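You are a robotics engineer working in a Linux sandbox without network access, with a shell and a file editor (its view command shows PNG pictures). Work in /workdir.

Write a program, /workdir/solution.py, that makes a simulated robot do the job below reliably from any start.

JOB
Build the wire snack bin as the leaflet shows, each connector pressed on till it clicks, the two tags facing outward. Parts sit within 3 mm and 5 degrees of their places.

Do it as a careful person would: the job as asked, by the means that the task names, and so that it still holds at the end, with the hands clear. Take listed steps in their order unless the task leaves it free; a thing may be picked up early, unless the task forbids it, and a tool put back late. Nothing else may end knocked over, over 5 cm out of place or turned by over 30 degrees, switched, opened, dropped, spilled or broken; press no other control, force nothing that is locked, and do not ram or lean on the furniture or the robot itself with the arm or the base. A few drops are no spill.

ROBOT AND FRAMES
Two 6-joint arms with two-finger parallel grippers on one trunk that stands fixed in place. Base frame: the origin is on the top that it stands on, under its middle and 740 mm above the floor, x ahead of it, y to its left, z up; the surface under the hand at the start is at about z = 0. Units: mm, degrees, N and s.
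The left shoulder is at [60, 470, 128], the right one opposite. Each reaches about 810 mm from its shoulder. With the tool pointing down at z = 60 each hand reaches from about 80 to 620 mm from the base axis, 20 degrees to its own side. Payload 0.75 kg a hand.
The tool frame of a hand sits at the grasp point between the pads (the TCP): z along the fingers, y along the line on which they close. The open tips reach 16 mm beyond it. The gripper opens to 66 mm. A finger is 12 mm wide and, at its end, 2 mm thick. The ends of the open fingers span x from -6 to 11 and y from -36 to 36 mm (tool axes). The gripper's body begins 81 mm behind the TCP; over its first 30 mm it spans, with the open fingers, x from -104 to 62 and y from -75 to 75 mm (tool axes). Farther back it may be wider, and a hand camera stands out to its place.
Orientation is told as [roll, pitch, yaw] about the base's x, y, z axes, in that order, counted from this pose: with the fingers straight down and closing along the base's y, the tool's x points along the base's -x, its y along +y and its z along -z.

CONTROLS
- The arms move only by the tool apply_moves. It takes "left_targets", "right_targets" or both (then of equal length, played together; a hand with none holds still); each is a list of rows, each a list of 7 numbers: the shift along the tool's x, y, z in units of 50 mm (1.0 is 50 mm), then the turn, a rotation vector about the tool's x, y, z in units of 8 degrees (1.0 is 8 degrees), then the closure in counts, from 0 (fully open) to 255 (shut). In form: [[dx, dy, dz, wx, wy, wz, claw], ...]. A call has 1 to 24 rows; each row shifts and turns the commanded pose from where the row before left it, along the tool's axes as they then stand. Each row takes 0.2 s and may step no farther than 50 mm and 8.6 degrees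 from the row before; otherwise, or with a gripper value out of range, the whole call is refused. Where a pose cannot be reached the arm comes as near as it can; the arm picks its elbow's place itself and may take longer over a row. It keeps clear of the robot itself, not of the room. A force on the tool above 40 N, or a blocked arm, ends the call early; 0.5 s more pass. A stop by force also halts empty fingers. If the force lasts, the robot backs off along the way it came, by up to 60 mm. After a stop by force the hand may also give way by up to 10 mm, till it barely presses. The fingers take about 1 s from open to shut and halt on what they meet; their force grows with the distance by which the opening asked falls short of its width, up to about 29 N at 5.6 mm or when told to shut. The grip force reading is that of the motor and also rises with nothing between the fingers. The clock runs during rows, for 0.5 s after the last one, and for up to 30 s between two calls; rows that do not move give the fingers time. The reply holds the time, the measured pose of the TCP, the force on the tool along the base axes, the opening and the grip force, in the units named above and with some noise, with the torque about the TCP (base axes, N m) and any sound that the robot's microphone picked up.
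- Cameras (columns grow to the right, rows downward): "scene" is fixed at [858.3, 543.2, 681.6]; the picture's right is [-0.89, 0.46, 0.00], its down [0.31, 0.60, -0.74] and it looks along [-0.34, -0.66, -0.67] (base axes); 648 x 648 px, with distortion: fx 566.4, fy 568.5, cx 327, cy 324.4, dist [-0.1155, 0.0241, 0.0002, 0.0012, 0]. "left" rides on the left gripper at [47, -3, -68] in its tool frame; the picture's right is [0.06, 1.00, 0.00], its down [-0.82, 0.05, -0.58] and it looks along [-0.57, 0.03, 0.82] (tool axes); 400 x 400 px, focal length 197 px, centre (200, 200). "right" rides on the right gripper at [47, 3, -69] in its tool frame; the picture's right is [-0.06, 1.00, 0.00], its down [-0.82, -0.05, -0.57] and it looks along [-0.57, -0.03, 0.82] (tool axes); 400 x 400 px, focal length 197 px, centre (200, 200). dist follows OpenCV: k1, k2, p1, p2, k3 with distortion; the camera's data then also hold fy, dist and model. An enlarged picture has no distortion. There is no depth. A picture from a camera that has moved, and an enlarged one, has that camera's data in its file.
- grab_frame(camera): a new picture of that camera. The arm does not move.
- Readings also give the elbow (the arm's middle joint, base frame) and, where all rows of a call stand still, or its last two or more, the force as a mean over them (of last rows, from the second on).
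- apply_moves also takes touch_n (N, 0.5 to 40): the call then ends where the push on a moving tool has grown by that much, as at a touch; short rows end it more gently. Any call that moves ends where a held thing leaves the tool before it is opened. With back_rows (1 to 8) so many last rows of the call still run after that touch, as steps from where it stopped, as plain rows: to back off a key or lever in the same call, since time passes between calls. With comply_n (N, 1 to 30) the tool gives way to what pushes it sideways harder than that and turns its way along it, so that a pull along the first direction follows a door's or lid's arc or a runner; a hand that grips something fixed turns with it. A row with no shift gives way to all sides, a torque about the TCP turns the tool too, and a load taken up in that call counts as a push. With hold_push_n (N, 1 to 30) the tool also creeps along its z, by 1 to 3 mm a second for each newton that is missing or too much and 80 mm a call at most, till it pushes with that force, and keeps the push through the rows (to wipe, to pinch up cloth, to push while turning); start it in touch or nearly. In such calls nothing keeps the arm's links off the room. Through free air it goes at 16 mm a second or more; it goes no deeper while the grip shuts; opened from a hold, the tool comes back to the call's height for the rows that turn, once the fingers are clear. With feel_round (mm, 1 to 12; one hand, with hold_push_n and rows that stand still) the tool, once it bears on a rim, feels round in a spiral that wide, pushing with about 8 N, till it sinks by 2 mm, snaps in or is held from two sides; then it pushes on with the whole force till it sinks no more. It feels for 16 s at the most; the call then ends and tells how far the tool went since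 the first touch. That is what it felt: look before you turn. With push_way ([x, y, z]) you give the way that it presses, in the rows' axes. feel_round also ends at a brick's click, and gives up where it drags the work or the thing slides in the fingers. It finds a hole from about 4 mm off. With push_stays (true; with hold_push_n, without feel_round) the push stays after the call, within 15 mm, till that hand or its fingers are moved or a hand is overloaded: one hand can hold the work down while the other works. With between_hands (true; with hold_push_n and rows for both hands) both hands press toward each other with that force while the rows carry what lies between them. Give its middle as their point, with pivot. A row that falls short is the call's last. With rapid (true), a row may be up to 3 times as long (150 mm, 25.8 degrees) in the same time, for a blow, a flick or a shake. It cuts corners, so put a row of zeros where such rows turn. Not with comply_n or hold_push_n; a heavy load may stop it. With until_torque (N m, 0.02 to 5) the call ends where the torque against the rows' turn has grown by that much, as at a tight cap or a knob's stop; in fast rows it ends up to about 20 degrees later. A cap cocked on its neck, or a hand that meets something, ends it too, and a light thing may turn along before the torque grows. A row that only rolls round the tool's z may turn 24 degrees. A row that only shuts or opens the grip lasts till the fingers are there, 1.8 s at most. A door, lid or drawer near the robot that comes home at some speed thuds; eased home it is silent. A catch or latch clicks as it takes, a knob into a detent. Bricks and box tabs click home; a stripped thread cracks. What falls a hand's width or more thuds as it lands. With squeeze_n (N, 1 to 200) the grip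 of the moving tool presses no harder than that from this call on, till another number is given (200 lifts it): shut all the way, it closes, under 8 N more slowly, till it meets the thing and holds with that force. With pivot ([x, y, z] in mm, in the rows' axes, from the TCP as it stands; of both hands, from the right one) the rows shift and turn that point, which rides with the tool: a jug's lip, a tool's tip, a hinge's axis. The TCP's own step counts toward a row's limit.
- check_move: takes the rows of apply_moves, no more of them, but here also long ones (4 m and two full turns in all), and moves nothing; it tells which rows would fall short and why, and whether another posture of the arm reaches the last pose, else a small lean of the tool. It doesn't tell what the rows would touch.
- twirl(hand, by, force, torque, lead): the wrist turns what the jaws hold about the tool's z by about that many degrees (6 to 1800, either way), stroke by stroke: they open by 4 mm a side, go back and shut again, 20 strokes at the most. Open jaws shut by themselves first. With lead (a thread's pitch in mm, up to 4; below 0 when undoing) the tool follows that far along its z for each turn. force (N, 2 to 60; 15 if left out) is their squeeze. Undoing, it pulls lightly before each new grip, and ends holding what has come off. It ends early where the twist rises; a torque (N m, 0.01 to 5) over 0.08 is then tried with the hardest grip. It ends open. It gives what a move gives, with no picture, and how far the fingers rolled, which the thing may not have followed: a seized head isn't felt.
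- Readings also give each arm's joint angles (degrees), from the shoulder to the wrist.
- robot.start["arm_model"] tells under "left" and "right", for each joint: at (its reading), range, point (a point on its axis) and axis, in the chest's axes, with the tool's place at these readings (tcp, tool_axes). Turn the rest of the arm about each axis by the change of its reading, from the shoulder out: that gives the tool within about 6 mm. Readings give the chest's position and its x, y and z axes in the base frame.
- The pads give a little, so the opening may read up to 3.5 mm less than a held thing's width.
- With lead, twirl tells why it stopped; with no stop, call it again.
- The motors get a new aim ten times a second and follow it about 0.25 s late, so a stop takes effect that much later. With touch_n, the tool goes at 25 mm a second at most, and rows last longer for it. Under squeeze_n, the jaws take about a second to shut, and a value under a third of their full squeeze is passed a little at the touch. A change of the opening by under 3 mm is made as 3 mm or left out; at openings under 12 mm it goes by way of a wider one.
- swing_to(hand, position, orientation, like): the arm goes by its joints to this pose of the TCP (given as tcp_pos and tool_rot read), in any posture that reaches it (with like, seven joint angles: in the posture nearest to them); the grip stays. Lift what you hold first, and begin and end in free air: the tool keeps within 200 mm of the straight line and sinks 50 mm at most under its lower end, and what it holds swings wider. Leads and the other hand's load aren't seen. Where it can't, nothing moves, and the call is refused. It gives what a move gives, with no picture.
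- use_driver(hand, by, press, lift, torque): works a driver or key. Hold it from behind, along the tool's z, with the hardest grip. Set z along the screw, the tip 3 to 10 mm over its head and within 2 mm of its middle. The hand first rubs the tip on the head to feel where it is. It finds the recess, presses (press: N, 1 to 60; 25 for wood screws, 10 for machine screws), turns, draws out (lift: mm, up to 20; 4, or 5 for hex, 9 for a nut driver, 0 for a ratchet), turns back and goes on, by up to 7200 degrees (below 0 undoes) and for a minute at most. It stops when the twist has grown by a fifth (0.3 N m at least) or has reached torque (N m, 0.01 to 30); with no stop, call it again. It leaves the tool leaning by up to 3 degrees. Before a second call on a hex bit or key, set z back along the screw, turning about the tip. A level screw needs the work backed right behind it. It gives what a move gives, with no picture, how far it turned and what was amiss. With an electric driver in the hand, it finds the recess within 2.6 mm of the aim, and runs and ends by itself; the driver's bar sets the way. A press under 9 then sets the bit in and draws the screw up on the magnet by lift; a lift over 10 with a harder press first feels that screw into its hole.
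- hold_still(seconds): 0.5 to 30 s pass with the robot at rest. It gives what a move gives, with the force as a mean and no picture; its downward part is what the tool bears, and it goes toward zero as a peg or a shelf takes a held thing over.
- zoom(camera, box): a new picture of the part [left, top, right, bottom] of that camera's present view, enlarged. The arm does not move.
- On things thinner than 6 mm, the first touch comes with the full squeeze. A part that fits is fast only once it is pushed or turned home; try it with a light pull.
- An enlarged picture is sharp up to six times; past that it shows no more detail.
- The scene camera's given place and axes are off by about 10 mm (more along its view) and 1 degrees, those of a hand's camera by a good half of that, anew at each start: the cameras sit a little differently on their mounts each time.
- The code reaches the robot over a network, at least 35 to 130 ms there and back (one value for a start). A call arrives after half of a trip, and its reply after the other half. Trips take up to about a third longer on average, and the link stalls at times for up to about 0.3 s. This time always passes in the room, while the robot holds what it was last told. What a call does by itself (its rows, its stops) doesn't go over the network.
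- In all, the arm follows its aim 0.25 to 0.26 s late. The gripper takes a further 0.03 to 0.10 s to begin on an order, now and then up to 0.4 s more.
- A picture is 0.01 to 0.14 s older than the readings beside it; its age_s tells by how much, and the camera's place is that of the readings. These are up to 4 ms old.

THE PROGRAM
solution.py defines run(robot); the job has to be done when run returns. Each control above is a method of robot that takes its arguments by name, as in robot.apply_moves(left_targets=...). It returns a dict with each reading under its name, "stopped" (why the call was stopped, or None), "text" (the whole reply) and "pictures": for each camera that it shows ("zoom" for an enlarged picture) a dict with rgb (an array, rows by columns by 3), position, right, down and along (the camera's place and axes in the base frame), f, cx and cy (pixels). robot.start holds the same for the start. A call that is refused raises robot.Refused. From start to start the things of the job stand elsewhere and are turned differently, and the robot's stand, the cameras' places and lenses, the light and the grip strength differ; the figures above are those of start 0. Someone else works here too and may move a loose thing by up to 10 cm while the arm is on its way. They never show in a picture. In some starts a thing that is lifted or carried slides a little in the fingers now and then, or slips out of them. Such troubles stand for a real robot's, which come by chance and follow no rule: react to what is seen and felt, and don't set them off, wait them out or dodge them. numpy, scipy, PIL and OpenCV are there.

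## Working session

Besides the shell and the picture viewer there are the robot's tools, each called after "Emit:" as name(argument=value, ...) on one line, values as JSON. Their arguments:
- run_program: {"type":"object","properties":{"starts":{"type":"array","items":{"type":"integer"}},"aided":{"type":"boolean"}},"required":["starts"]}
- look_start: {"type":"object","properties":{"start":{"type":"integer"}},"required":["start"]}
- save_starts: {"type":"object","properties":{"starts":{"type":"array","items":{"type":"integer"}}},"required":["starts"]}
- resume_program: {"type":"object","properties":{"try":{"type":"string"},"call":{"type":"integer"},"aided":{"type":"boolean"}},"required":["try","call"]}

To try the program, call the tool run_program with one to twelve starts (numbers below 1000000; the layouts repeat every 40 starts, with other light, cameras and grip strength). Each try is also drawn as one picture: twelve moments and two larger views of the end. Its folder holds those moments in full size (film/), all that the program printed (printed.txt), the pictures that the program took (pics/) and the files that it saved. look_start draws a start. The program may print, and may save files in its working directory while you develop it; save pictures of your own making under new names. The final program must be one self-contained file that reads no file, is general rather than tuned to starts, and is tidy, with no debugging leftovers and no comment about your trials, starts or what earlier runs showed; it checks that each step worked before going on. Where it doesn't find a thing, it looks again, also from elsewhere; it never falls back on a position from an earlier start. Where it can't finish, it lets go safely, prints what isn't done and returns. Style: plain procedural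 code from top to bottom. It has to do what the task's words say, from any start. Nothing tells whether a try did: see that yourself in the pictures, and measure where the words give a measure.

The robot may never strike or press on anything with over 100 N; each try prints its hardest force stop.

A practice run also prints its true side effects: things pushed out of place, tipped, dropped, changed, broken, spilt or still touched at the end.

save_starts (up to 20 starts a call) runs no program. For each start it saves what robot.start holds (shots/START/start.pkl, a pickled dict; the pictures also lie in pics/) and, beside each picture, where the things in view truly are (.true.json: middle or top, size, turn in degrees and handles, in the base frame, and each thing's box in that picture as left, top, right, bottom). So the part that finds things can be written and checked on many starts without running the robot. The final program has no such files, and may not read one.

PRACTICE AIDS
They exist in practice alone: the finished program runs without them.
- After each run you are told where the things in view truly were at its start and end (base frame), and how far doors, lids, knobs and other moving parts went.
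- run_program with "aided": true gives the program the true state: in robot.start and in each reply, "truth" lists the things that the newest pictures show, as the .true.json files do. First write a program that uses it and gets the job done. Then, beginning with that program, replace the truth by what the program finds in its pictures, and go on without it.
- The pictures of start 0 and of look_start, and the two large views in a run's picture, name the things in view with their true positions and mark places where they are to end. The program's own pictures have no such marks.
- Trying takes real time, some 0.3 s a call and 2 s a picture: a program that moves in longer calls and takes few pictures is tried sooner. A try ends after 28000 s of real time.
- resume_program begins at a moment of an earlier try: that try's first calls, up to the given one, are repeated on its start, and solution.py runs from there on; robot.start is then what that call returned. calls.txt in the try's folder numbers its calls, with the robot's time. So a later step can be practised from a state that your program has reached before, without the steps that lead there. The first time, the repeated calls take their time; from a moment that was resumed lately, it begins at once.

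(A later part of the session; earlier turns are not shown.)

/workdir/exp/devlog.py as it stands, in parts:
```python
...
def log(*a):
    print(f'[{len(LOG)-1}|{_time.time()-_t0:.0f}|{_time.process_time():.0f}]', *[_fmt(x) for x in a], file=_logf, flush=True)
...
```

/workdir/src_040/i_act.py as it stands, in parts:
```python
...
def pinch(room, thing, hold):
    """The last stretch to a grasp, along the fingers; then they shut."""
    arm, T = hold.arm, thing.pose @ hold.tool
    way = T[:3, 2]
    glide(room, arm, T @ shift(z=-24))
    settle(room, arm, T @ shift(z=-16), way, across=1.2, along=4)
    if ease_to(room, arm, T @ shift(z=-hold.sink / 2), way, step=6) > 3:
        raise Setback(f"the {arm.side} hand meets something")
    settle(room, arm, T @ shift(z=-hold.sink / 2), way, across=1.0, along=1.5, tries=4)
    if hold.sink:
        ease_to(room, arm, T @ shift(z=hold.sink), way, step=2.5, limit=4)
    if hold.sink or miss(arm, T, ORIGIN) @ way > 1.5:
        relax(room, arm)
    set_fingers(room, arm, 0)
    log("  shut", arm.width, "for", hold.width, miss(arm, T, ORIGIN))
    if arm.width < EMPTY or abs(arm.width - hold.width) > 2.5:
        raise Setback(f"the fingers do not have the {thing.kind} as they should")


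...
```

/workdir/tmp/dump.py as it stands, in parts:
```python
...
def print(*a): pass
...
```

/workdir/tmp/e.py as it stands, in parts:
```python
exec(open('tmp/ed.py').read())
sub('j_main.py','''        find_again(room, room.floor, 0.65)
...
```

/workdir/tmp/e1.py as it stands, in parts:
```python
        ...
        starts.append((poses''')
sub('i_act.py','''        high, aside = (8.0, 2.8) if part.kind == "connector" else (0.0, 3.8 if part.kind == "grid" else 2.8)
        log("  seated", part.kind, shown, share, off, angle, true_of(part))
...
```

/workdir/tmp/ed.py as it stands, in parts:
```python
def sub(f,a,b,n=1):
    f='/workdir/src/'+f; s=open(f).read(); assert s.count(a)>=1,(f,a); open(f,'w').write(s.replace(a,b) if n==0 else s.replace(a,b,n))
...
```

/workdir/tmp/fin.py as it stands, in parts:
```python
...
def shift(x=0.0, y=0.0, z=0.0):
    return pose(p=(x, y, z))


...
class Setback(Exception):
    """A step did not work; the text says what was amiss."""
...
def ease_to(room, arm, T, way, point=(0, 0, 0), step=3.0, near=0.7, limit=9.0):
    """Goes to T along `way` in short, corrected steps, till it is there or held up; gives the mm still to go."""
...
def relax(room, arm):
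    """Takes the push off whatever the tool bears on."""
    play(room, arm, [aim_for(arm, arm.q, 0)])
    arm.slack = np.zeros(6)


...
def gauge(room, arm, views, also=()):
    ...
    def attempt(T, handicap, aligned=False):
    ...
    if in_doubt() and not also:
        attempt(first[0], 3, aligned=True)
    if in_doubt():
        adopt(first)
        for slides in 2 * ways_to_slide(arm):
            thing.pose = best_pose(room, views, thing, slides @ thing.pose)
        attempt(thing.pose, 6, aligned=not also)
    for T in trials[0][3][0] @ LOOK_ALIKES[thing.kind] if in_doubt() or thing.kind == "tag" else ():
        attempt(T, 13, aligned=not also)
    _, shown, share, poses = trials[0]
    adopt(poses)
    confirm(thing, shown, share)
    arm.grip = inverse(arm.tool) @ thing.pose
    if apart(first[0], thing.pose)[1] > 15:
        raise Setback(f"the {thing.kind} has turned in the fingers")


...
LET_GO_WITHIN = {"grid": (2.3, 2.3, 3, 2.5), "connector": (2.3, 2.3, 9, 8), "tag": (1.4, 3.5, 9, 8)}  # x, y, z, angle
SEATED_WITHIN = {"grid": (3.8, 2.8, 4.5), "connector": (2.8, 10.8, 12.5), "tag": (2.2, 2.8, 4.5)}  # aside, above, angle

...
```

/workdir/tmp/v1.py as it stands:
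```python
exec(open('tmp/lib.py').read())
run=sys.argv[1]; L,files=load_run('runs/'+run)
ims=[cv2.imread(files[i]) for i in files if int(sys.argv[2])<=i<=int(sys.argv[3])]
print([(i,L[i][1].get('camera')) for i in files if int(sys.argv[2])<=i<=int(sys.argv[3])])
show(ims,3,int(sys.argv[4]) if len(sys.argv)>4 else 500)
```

```bash
cd /workdir && python3 - <<'E'
exec(open('tmp/ed.py').read())
sub('i_act.py','''    if ease_to(room, arm, T @ shift(z=-hold.sink / 2), way, step=6) > 3:
        raise Setback(f"the {arm.side} hand meets something")
''','''    short = ease_to(room, arm, T @ shift(z=-hold.sink / 2), way, step=6)
    if short > (3 if hold.sink else 5):
        raise Setback(f"the {arm.side} hand meets something")
    if short > 1.5:  # the fingertips have come down on what the part lies on
        relax(room, arm)
        T = T @ shift(z=-short)
''')
E
tmp/ctx.sh 040_start61 1120 1260 215 | grep -v "match\|flips\|vantage\|travel\|search\|CHECK" | head -70
```

```text
1125   twist 0 11.68
1129   twist 0 10.36
1133   seen floor 878 0.96 [485.0,16.3,0.0,-0.0,0.1,-92.3] ['off',[0.0,0.3,-10.0],'yaw',-92.32,88.0,'tilt',0.05,0]
1133   trials 8 [[140.2,79,0.62],[118.7,91,0.51],[118.16,98,0.49]] grip change [0.2,0.7,-1.5,1.1,-2.6,-1.0] [[-0.0,0.0,-0.0],[-2.3,0.2,0.5],[1.0,-0.2,-0.5]]
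1133   seen tag 79 0.62 [419.4,-43.1,121.9,1.6,-2.2,-94.0] ['off',[0.4,0.9,-1.1],'yaw',-94.03,-94.0,'tilt',2.68,1]
1133   lowered [-0.6,-0.6,10.9] 3.19
1141   seen floor 895 0.96 [485.4,16.3,0.2,-0.0,0.1,-92.2] ['off',[0.4,0.3,-9.8],'yaw',-92.24,88.0,'tilt',0.15,0]
1141   trials 8 [[152.03,108,0.65],[118.01,138,0.41],[114.8,105,0.48]] grip change [0.1,-0.7,1.6,-1.4,2.5,1.8] [[0.0,0.0,0.0],[-1.3,1.4,0.1],[-0.1,0.0,-0.0]]
1141   seen tag 108 0.65 [412.9,-43.7,132.9,-1.5,2.5,-90.3] ['off',[-0.1,0.3,0.9],'yaw',-90.32,-93.0,'tilt',2.96,2]
1153   twist 0 12.81
1160   twist 0 12.92
1164   seen floor 898 0.95 [490.2,15.4,-0.1,-0.0,0.1,-90.6] ['off',[0.2,0.4,-10.1],'yaw',-90.56,89.0,'tilt',0.1,0]
1164   trials 8 [[125.39,116,0.49],[124.31,94,0.68],[111.59,97,0.42]] grip change [-0.0,-0.3,-0.1,179.2,-1.3,1.6] [[-0.0,0.0,-0.0],[-1.6,0.7,0.8],[0.9,0.3,-0.3]]
1164   seen tag 116 0.49 [423.2,-44.4,126.0,179.3,-0.8,-93.1] ['off',[-0.8,0.6,-0.0],'yaw',-93.14,-95.0,'tilt',178.91,2]
1164 SETBACK the tag has turned in the fingers 
1173 plan tag cost 6.51 of 277 [['right',103,[-0.9,-0.4,-23.0,1.1,-14.7,1.6]],['left',6,[-17.0,0.0,24.2,180.0,30.0,180.0]],[426.9,-46.2,114.1,-0.1,-0.0,-90.7]]
1173 STEP hand over tag right
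1179   trials 10 [[171.32,160,0.74],[116.82,171,0.5],[114.33,170,0.48]] grip change [0.6,-2.8,1.9,-178.3,-3.9,0.5] [[-0.0,0.0,0.0],[-0.1,1.2,-3.8],[-1.5,-0.4,-1.3]]
1179   seen tag 160 0.74 [436.7,61.5,288.9,136.1,-49.9,-50.6] ['off',[-1.3,1.5,0.9],'yaw',-50.61,-51.0,'tilt',117.65,118]
1179 SETBACK the tag has turned in the fingers 
1187 plan tag cost 2.59 of 1 [['right',35,[-1.2,-1.8,24.9,179.4,15.1,0.5]],[426.9,-46.2,114.1,-0.1,-0.0,-90.7]]
1187 STEP fit tag right
1193   seen floor 606 0.96 [490.5,15.5,-0.1,0.1,0.2,-90.6] ['off',[0.5,0.5,-10.1],'yaw',-90.6,89.0,'tilt',0.26,0]
1193   trials 9 [[121.66,118,0.53],[116.66,118,0.54],[103.49,127,0.39]] grip change [0.8,-2.4,1.7,-3.5,-2.5,0.6] [[-0.0,-0.0,0.0],[-3.4,-0.6,-2.1],[0.0,0.6,-0.8]]
1193   seen tag 118 0.53 [384.4,-45.4,156.5,-3.4,-2.5,-89.8] ['off',[-0.6,-0.4,0.5],'yaw',-89.76,-90.0,'tilt',4.23,0]
1200   seen floor 818 0.95 [490.2,15.3,-0.1,0.1,0.1,-90.6] ['off',[0.2,0.3,-10.1],'yaw',-90.64,89.0,'tilt',0.12,0]
1200   trials 9 [[125.7,95,0.55],[123.95,97,0.56],[117.95,97,0.56]] grip change [-1.8,1.2,-1.2,4.5,93.5,2.1] [[-0.0,0.0,0.0],[-2.6,0.1,0.3],[-0.0,0.4,-0.1]]
1200   seen tag 95 0.55 [421.5,-45.2,130.2,130.8,84.6,38.8] ['off',[0.5,0.8,-1.8],'yaw',38.77,-91.0,'tilt',93.56,4]
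1200 SETBACK the tag has turned in the fingers 
1210 floor place 0.86 [0.0,0.0,0.0,0.0,0.0,0.0] [489.9,15.6,0.0,-0.1,-0.0,-90.7]
1210 plan tag cost 7.53 of 253 [['right',1,[-24.5,-0.2,-0.7,173.7,-75.9,4.9]],['left',102,[0.0,-12.1,-11.3,0.0,45.0,90.0]],['right',74,[0.0,-9.7,27.4,-180.0,30.0,-90.0]],[426.9,-46.2,114.1,-0.1,-0.0,-90.7]]
1210 STEP hand over tag right
1215   trials 10 [[135.25,179,0.63],[109.5,177,0.46],[105.76,175,0.45]] grip change [-3.4,-2.3,2.0,-1.3,-91.2,0.5] [[-0.0,0.0,-0.0],[-1.9,1.3,-2.1],[1.6,0.6,-4.5]]
1215   seen tag 179 0.63 [434.9,58.3,287.4,42.7,49.7,-53.5] ['off',[-1.1,-1.7,-1.6],'yaw',-53.46,-54.0,'tilt',61.64,61]
1215 SETBACK the tag has turned in the fingers 
1234 FORGET tag [542.8,-455.7,28.3,0.9,9.6,-178.3]
1240 tag? salty [[1.06,[548.7,-483.7,7.0,-93.2,-3.2,-179.0]],[0.98,[548.7,-485.8,7.5,91.8,-5.6,-179.8]],[0.95,[549.5,-483.4,12.5,107.4,5.1,1.5]]]
1243 tag? salty [[1.04,[549.3,-481.3,-0.2,-91.0,2.3,-178.4]],[0.96,[549.3,-482.1,3.1,107.8,0.5,1.7]],[0.93,[549.4,-481.2,-0.3,90.7,2.5,-178.3]]]
1243   inspected tag True [549.3,-481.3,-0.2,-91.0,2.3,-178.4] ['off',[2.3,2.7,-5.2],'yaw',-178.39,-178.0,'tilt',91.03,90]
1243 plan tag cost 5.76 of 266 [[549.3,-481.3,6.5,-91.0,2.3,-178.4],['right',77,[0.0,-12.1,26.1,180.0,-45.0,90.0]],[426.9,-46.2,114.1,-0.1,-0.0,-90.7]]
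1243 STEP pick tag right
1247   seen tag 161 0.64 [544.9,-482.4,3.9,-89.4,0.0,-178.6] ['off',[-2.1,1.6,-1.1],'yaw',-178.55,-178.0,'tilt',89.37,90]
1247   farther tag 3 -2.51
```

```bash
cd /workdir && cat > tmp/st1.py <<'E'
import glob,re
for f in sorted(glob.glob('runs/0[34]*/log.txt')):
    if f[5:8] not in ('036','039','040'): continue
    kind=None; out=[]
    for l in open(f):
        if 'STEP' in l:
            kind=l.split('STEP')[1].split()
            if kind[:2]==['fit','tag']: out.append('|')
        if 'lowered' in l and kind[:2]==['fit','tag']: out.append(re.sub(r'\s','',l.split('lowered')[1]))
        if 'seated tag' in l and kind[:2]==['fit','tag'] and out and not out[-1].startswith('S'): out.append('S'+re.sub(r'\s','',l[l.index('[',3):l.index(']',20)+1]))
    print(f[5:-8],' '.join(out))
E
python3 tmp/st1.py; python3 tmp/v1.py 040_start61 1130 1164 500
```

```text
036_start124 | [0.3,0.5,-1.3]1.44 S[1.1,1.1,0.5] | [-0.3,0.9,2.2]1.03 S[-0.6,0.9,0.1]
036_start125 | [-0.3,0.8,0.4]1.37 S[0.1,0.4,-0.2] | [-0.2,0.4,2.4]1.7 S[0.4,0.4,0.9]
036_start126 | [-0.5,-1.1,0.6]1.4 S[-0.6,-0.4,-0.3] | [0.2,-0.5,2.4]1.34 S[-0.1,-0.5,0.2]
036_start127 | [0.2,0.2,1.7]1.35 S[0.7,0.1,-0.5] | [-0.5,0.0,0.4]0.69 S[-1.0,-0.2,-0.4]
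036_start128 | [-0.7,-0.0,0.5]0.94 S[-0.1,0.0,-0.3] | [-0.5,-0.4,2.4]2.19 S[-1.2,-0.2,0.1]
036_start129 | [-0.7,0.7,0.8]2.87 S[-0.8,0.3,-0.1] | [0.4,-0.0,2.9]0.58 S[0.3,-0.4,-0.7]
036_start130 | [0.4,0.1,0.0]1.42 S[0.4,-0.1,-0.5] | [0.5,-0.1,0.3]1.02 S[0.7,-0.3,-0.0]
036_start131 | [1.0,0.1,-0.5]0.87 S[-0.2,0.4,-0.6]
036_start132 | [-0.0,0.5,3.0]0.28 S[-0.6,0.1,0.5] | [0.6,0.3,3.5]0.48 S[0.8,0.1,-0.3]
036_start133 | [-0.0,1.0,-1.1]1.93 S[-0.4,0.9,-1.5] | [0.6,0.4,1.5]0.41 S[0.8,0.4,-1.0]
036_start97 | [0.4,-0.3,1.3]0.51 S[0.3,-0.3,-0.2] | [0.2,-0.0,0.7]0.44 S[0.2,-0.6,0.1]
036_start99 | [-0.6,-0.4,1.0]2.86 S[-0.5,0.9,0.6] | [1.0,-1.8,14.5]1.1 [1.1,-0.8,11.3]3.08 [2.1,-2.0,14.9]2.62 S[0.1,-1.2,0.4] | [-0.1,-1.1,1.1]14.27 [-0.6,1.9,2.5]7.31 S[-1.3,0.8,0.3]
039_start134 | [0.9,0.5,-0.3]5.19 S[0.3,0.4,-0.1] | [0.2,-0.6,-0.3]2.09 S[-0.1,-0.0,-0.2]
039_start135 | [-0.3,-0.3,2.8]1.08 S[-0.5,-0.1,-0.0] | S[0.8,-0.3,1.4] | [-0.2,0.0,1.5]0.45 S[-0.1,-0.4,-0.7]
039_start20 | [-0.3,0.6,1.5]3.11 S[-1.3,0.4,-0.5] | [0.9,-0.5,2.9]1.75 S[1.5,-0.5,-0.6]
039_start21 | [-0.7,-0.5,2.2]1.63 S[0.6,-0.2,-0.5] | [-0.3,0.4,1.7]2.02 S[-0.0,-0.5,0.5]
039_start22 | [-0.2,-0.2,3.3]0.26 S[-0.5,-0.1,-0.4] | [-0.4,-0.1,0.8]1.03 S[-0.4,-0.4,-0.1]
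039_start23 | [-0.2,-0.4,1.6]4.49 S[-1.1,-0.3,0.1] | [-1.3,-0.2,3.9]0.59 S[-0.9,-0.3,-0.7]
039_start24 | [-0.8,0.2,2.8]2.65 S[-0.9,0.2,-0.2] | [0.2,0.8,0.4]2.35 S[0.1,0.3,-0.1]
039_start25 | [-0.5,-0.5,11.9]4.96 [0.3,-0.3,0.4]2.25 S[0.4,-0.1,0.0] | [2.2,-3.2,2.5]2.06 [-0.4,-3.0,2.8]0.59 S[-0.3,-2.5,-0.0]
039_start26 | [0.6,0.3,2.0]1.37 S[1.3,0.9,0.9] | [0.8,0.1,2.1]0.71 S[0.4,0.0,0.4]
039_start27 | [-0.7,-1.6,2.9]9.49 [-0.6,-0.8,4.6]10.9 [-0.8,1.0,0.4]3.74 S[-1.1,0.2,-0.1] | [0.4,0.3,2.2]1.62 S[0.5,0.5,0.0]
039_start28 | [-0.1,0.5,1.6]2.37 S[-0.7,0.5,-0.4] | [0.7,1.2,2.0]4.36 S[0.1,0.4,0.2]
039_start29 | [0.6,-0.8,1.2]2.42 S[0.9,0.2,-0.8] | [-0.4,-0.4,2.2]0.63 S[-0.2,-0.6,0.2]
040_start136 | [0.2,0.1,2.8]2.94 S[0.0,-0.0,-0.1] | [0.7,0.0,2.4]0.38 S[1.2,0.1,-0.1]
040_start137 | [-0.5,0.2,11.0]1.59 [-0.7,0.1,3.1]1.26 S[-0.4,-0.1,-0.3] | [0.9,0.1,2.1]0.62 S[2.1,0.3,0.5]
040_start60 
040_start61 | [-0.6,-0.6,10.9]3.19 | | [-1.0,-0.8,1.1]0.87 S[-0.6,-0.4,-0.4] | [-0.7,-0.2,1.7]1.06 S[-1.0,-0.2,-0.1]
040_start62 | [-0.2,-0.0,1.2]1.78 S[0.4,-0.2,0.3] | [0.4,-0.2,1.8]1.88 S[1.0,-0.3,0.2]
040_start63 | [0.1,0.0,-0.3]1.21 S[-0.2,-0.2,-0.3] | [-1.7,-0.2,1.7]0.65 [-0.4,-0.1,2.5]0.28 S[-0.1,0.3,0.0]
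040_start64 | [0.5,-0.3,2.7]6.48 S[0.5,0.4,0.2] | [-0.1,0.3,0.6]0.2 S[0.2,0.0,-0.1]
040_start65 | [-0.4,0.2,1.3]0.64 S[-0.3,-0.4,0.4] | [0.1,-0.1,1.7]0.48 S[1.5,-0.2,-0.5]
040_start66 | [-0.6,2.1,0.5]4.72 S[-0.4,0.1,-0.2] | [0.1,0.3,1.3]1.36 S[0.3,0.0,0.3]
040_start67 | [-0.7,0.4,2.2]3.19 S[-1.1,0.1,-0.2] | [-0.2,1.8,1.4]6.17 S[0.0,1.2,-0.6]
040_start68 | [-0.5,-0.5,2.2]0.76 S[-0.5,0.4,-0.2] | [0.3,-0.0,1.1]0.65 S[0.3,-0.3,-0.7]
040_start69 | [0.3,-0.7,1.2]1.16 S[0.5,-0.3,-0.0] | [0.8,-0.8,0.3]0.74 S[0.3,-0.9,-0.1]
[(1131, 'right'), (1132, 'scene'), (1133, 'left'), (1139, 'right'), (1140, 'scene'), (1141, 'left'), (1162, 'right'), (1163, 'scene'), (1164, 'left')]
```

View /workdir/tmp/a.png

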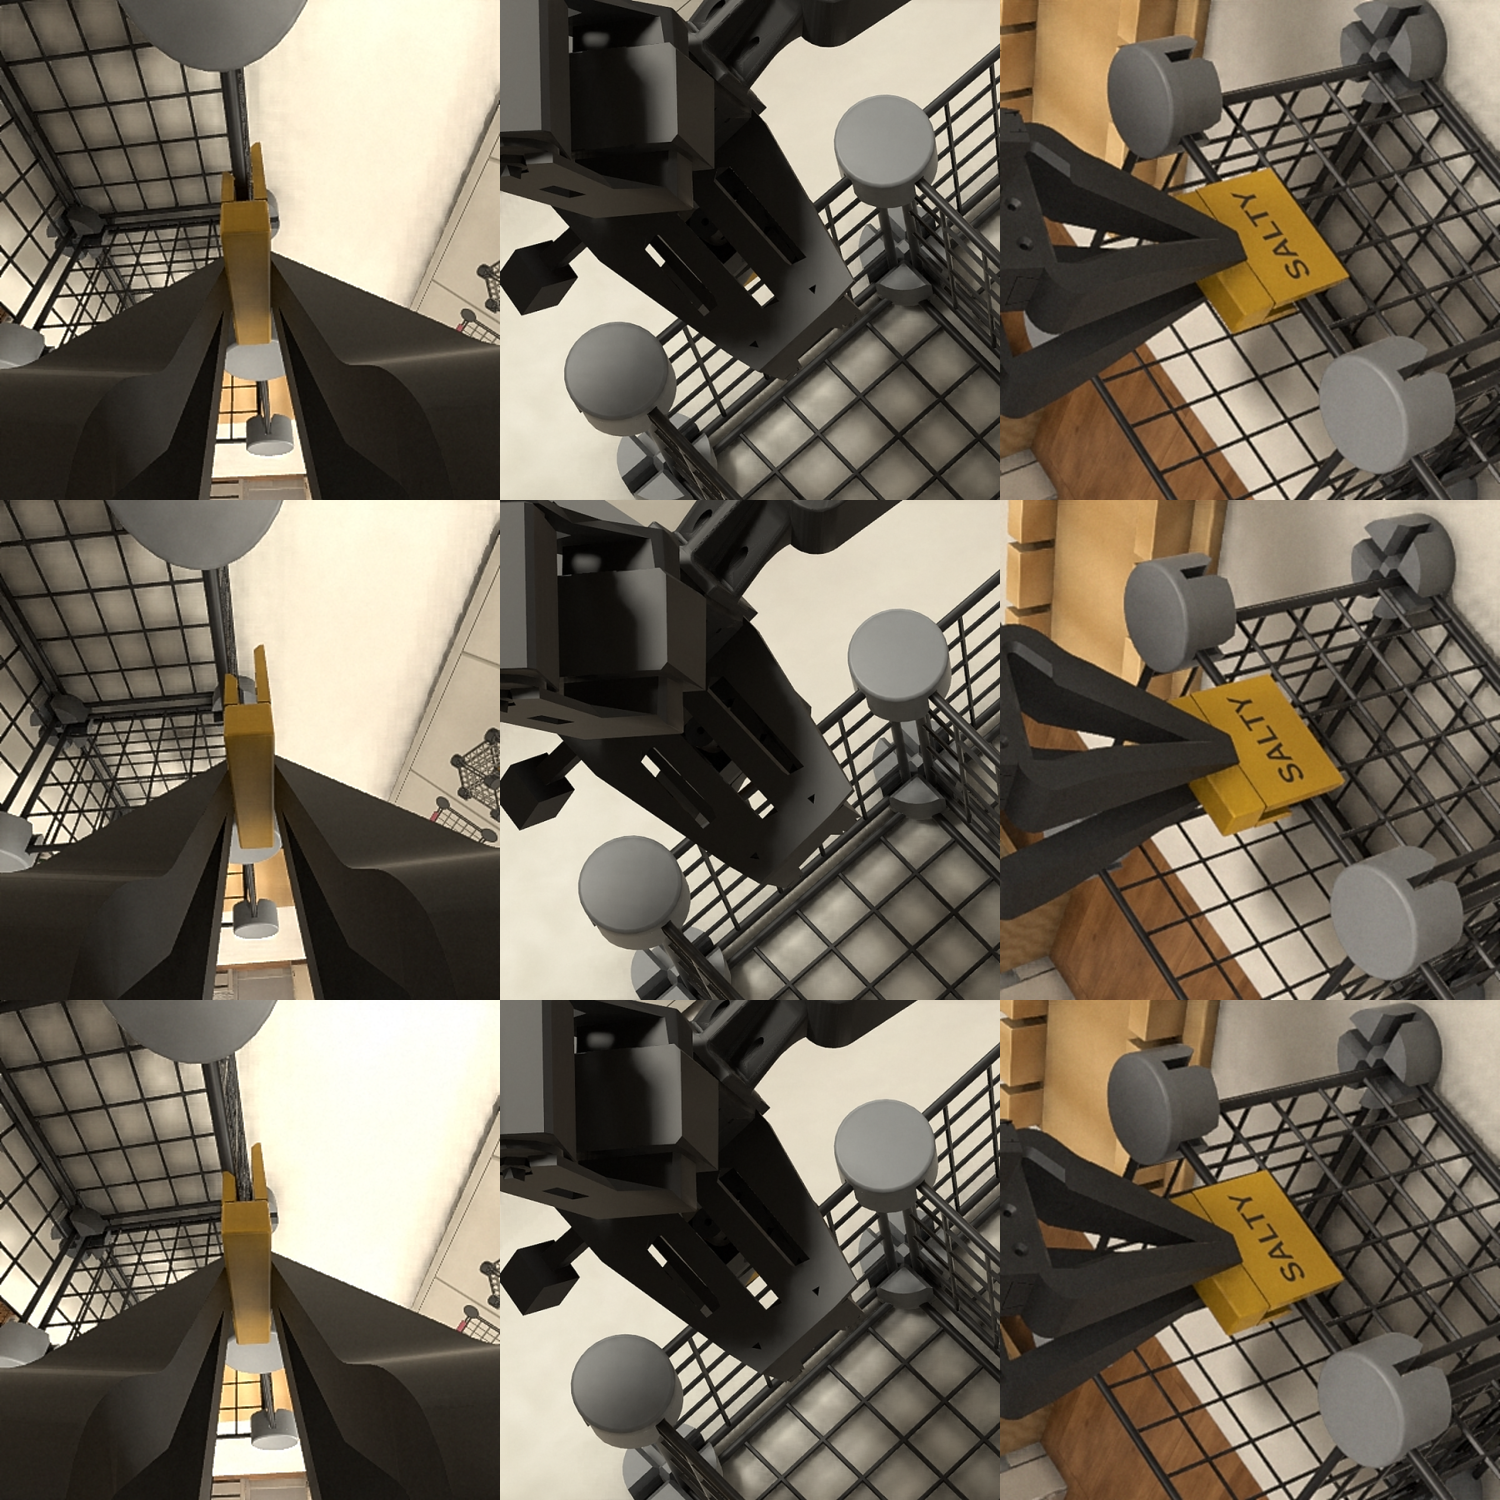

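```bash
cd /workdir && grep -B2 "tag has turned" runs/*/log.txt | grep -v "^--\|SETBACK" | sed 's/grip change.*//; s/\[\[0.*//' | cut -c6-200 | sed 's/, /,/g'; cat tmp/judge.py; for r in 036 039 040; do python3 tmp/judge.py $r; done | cut -c1-170
```

```text
040_start61/log.txt-[1164|2417|105]   trials 8 [[125.39,116,0.49],[124.31,94,0.68],[111.59,97,0.42]] 
040_start61/log.txt-[1164|2417|105]   seen tag 116 0.49 [423.2,-44.4,126.0,179.3,-0.8,-93.1] ['off',[-0.8,0.6,-0.0],'yaw',-93.14,-95.0,'tilt',178.91,2]
040_start61/log.txt-[1179|2474|109]   trials 10 [[171.32,160,0.74],[116.82,171,0.5],[114.33,170,0.48]] 
040_start61/log.txt-[1179|2474|109]   seen tag 160 0.74 [436.7,61.5,288.9,136.1,-49.9,-50.6] ['off',[-1.3,1.5,0.9],'yaw',-50.61,-51.0,'tilt',117.65,118]
040_start61/log.txt-[1200|2541|118]   trials 9 [[125.7,95,0.55],[123.95,97,0.56],[117.95,97,0.56]] 
040_start61/log.txt-[1200|2541|118]   seen tag 95 0.55 [421.5,-45.2,130.2,130.8,84.6,38.8] ['off',[0.5,0.8,-1.8],'yaw',38.77,-91.0,'tilt',93.56,4]
040_start61/log.txt-[1215|2587|123]   trials 10 [[135.25,179,0.63],[109.5,177,0.46],[105.76,175,0.45]] 
040_start61/log.txt-[1215|2587|123]   seen tag 179 0.63 [434.9,58.3,287.4,42.7,49.7,-53.5] ['off',[-1.1,-1.7,-1.6],'yaw',-53.46,-54.0,'tilt',61.64,61]
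"""Offsets of the parts from their seats, by the newest truth that lists each (aided runs)."""
import pickle,sys,glob,numpy as np
np.set_printoptions(precision=1,suppress=True,linewidth=200)
for d in sorted(glob.glob(f'runs/{sys.argv[1]}_start*')):
    L=pickle.load(open(d+'/log.pkl','rb'))
    l=[l for l in L if l[2].get('truth') and l[1].get('camera')=='scene' and any('floor' in t['name'] for t in l[2]['truth'])][-1]
    ts=l[2]['truth']; fl=[t for t in ts if 'floor' in t['name']][0]
    cs=np.array([t['centre'] for t in ts if 'connector' in t['name']],float)
    a=np.radians(fl['yaw']); R=np.array([[np.cos(a),-np.sin(a),0],[np.sin(a),np.cos(a),0],[0,0,1]])
    out=[]
    for t in ts:
        p=(np.array(t['centre'])-fl['centre']*np.array([1,1,0]))@R
        if 'tag' in t['name']: out.append((t['name'][:5],(np.abs(p)-[62.5,62.5,111]).round(1).tolist(),t['tilt']))
    print(d[5:],len(ts),out)
036_start124 16 [('sweet', [0.3, 0.9, 1.0], 0), ('salty', [0.9, 0.3, 1.0], 0)]
036_start125 16 [('sweet', [-0.6, -1.2, 1.0], 0), ('salty', [-1.2, -0.6, 1.0], 0)]
036_start126 16 [('sweet', [0.1, 0.5, 1.0], 0), ('salty', [-0.4, -1.0, 1.0], 0)]
036_start127 16 [('sweet', [0.9, -0.0, 1.0], 0), ('salty', [1.5, -0.7, 1.0], 0)]
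036_start128 16 [('sweet', [1.4, -0.2, 1.0], 0), ('salty', [-0.3, -0.6, 1.0], 0)]
036_start129 16 [('sweet', [-0.4, 0.4, 1.0], 0), ('salty', [-1.7, 0.4, 1.0], 0)]
036_start130 16 [('sweet', [-0.5, -0.2, 1.0], 0), ('salty', [0.8, -0.3, 1.0], 0)]
036_start131 16 [('sweet', [0.1, -0.5, 1.0], 0), ('salty', [56.0, 44.5, -106.0], 90)]
036_start132 16 [('sweet', [-1.2, 0.5, 1.0], 0), ('salty', [0.1, -0.3, 1.0], 0)]
036_start133 16 [('sweet', [-0.8, -0.5, 1.0], 0), ('salty', [-0.5, -0.8, 1.0], 0)]
036_start97 16 [('sweet', [-0.7, 1.0, 1.0], 0), ('salty', [1.0, -0.7, 1.0], 0)]
036_start99 16 [('sweet', [0.3, 0.5, 1.0], 0), ('salty', [1.4, -0.1, 1.0], 0)]
039_start134 16 [('sweet', [-0.4, 1.1, 1.0], 0), ('salty', [1.1, -0.4, 1.0], 0)]
039_start135 16 [('sweet', [0.2, 0.0, 1.0], 0), ('salty', [0.0, 0.2, 1.0], 0)]
039_start20 16 [('sweet', [-0.4, 0.7, 1.0], 0), ('salty', [-2.0, 0.9, 1.0], 0)]
039_start21 16 [('sweet', [-0.8, 1.1, 1.0], 0), ('salty', [1.2, 0.2, 1.0], 0)]
039_start22 16 [('sweet', [1.4, -0.5, 1.0], 0), ('salty', [-1.6, 0.5, 1.0], 0)]
039_start23 16 [('sweet', [0.2, 0.0, 1.0], 0), ('salty', [-1.0, -0.1, 1.0], 0)]
039_start24 16 [('sweet', [0.3, -0.1, 1.0], 0), ('salty', [-1.1, 0.4, 1.0], 0)]
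039_start25 16 [('sweet', [1.0, -0.8, 1.0], 0), ('salty', [0.3, 0.0, 1.0], 0)]
039_start26 16 [('sweet', [-1.6, -0.3, 1.0], 0), ('salty', [1.7, 0.3, 1.0], 0)]
039_start27 16 [('sweet', [0.1, -0.5, 1.0], 0), ('salty', [-1.4, -0.2, 1.0], 0)]
039_start28 16 [('sweet', [-0.0, -0.5, 1.0], 0), ('salty', [0.5, 0.1, 1.0], 0)]
039_start29 16 [('sweet', [0.9, 0.0, 1.0], 0), ('salty', [-0.2, -0.1, 1.0], 0)]
040_start136 16 [('sweet', [-1.3, 0.4, 1.0], 0), ('salty', [0.3, 0.7, 1.0], 0)]
040_start137 16 [('sweet', [-2.7, 0.4, 1.0], 0), ('salty', [-0.3, -0.6, 1.0], 0)]
040_start60 16 [('sweet', [88.6, 40.5, -105.0], 93), ('salty', [320.8, -29.5, -105.0], 91)]
040_start61 16 [('sweet', [-0.6, 0.6, 1.0], 0), ('salty', [0.6, -0.6, 1.0], 0)]
040_start62 16 [('sweet', [-0.7, 0.1, 1.0], 0), ('salty', [1.2, 0.2, 1.0], 0)]
040_start63 16 [('sweet', [0.4, 0.3, 1.0], 0), ('salty', [-0.6, -0.1, 1.0], 0)]
040_start64 16 [('sweet', [0.4, -0.8, 1.0], 0), ('salty', [0.2, 0.3, 1.0], 0)]
040_start65 16 [('sweet', [-2.4, 0.6, 1.0], 0), ('salty', [0.3, 0.6, 1.0], 0)]
040_start66 16 [('sweet', [-0.6, -0.9, 1.0], 0), ('salty', [-0.9, -0.6, 1.0], 0)]
040_start67 16 [('sweet', [0.7, -1.1, 1.0], 0), ('salty', [-2.0, 0.4, 1.0], 0)]
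040_start68 16 [('sweet', [-0.3, 0.8, 1.0], 0), ('salty', [-1.4, -0.1, 1.0], 0)]
040_start69 16 [('sweet', [-0.5, -0.0, 1.0], 0), ('salty', [0.1, 0.5, 1.0], 0)]
```

```bash
cd /workdir && python3 - <<'E'
exec(open('tmp/ed.py').read())
sub('i_act.py','attempt(T, 13, aligned=not also)','attempt(T, 20 if thing.kind == "tag" else 13, aligned=not also)')
sub('i_act.py','"tag": (2.2, 2.8, 4.5)}','"tag": (2.0, 2.8, 4.5)}')
E
python3 final.py tmp/fin.py; awk 'length>120' tmp/fin.py; python3 tmp/undef.py tmp/fin.py; python3 - <<'E'
import ast,collections
t=ast.parse(open('/workdir/tmp/fin.py').read())
c=collections.Counter(n.name for n in t.body if isinstance(n,ast.FunctionDef)); print([k for k in c if c[k]>1])
E
./build.sh e13; rm -rf src_041; cp -r src src_041; cat exp/e13.py; df -h /workdir | tail -1
```

```text
unused ['run']
unused local stray_wires {'lines'}
[]

def run(robot):
    try:
        room = restored(robot) if SAVED else new_room(Logged(robot))
        if SAVED and room.unrest: take_stock(room)
        work(room)
        finish(room)
        log("END", [(s.kind, s.word) for s in open_seats(room)])
    except Exception:
        log(_tb.format_exc())
    finally:
        save_log()
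/dev/vda        252G   11G   71G  14% /
```

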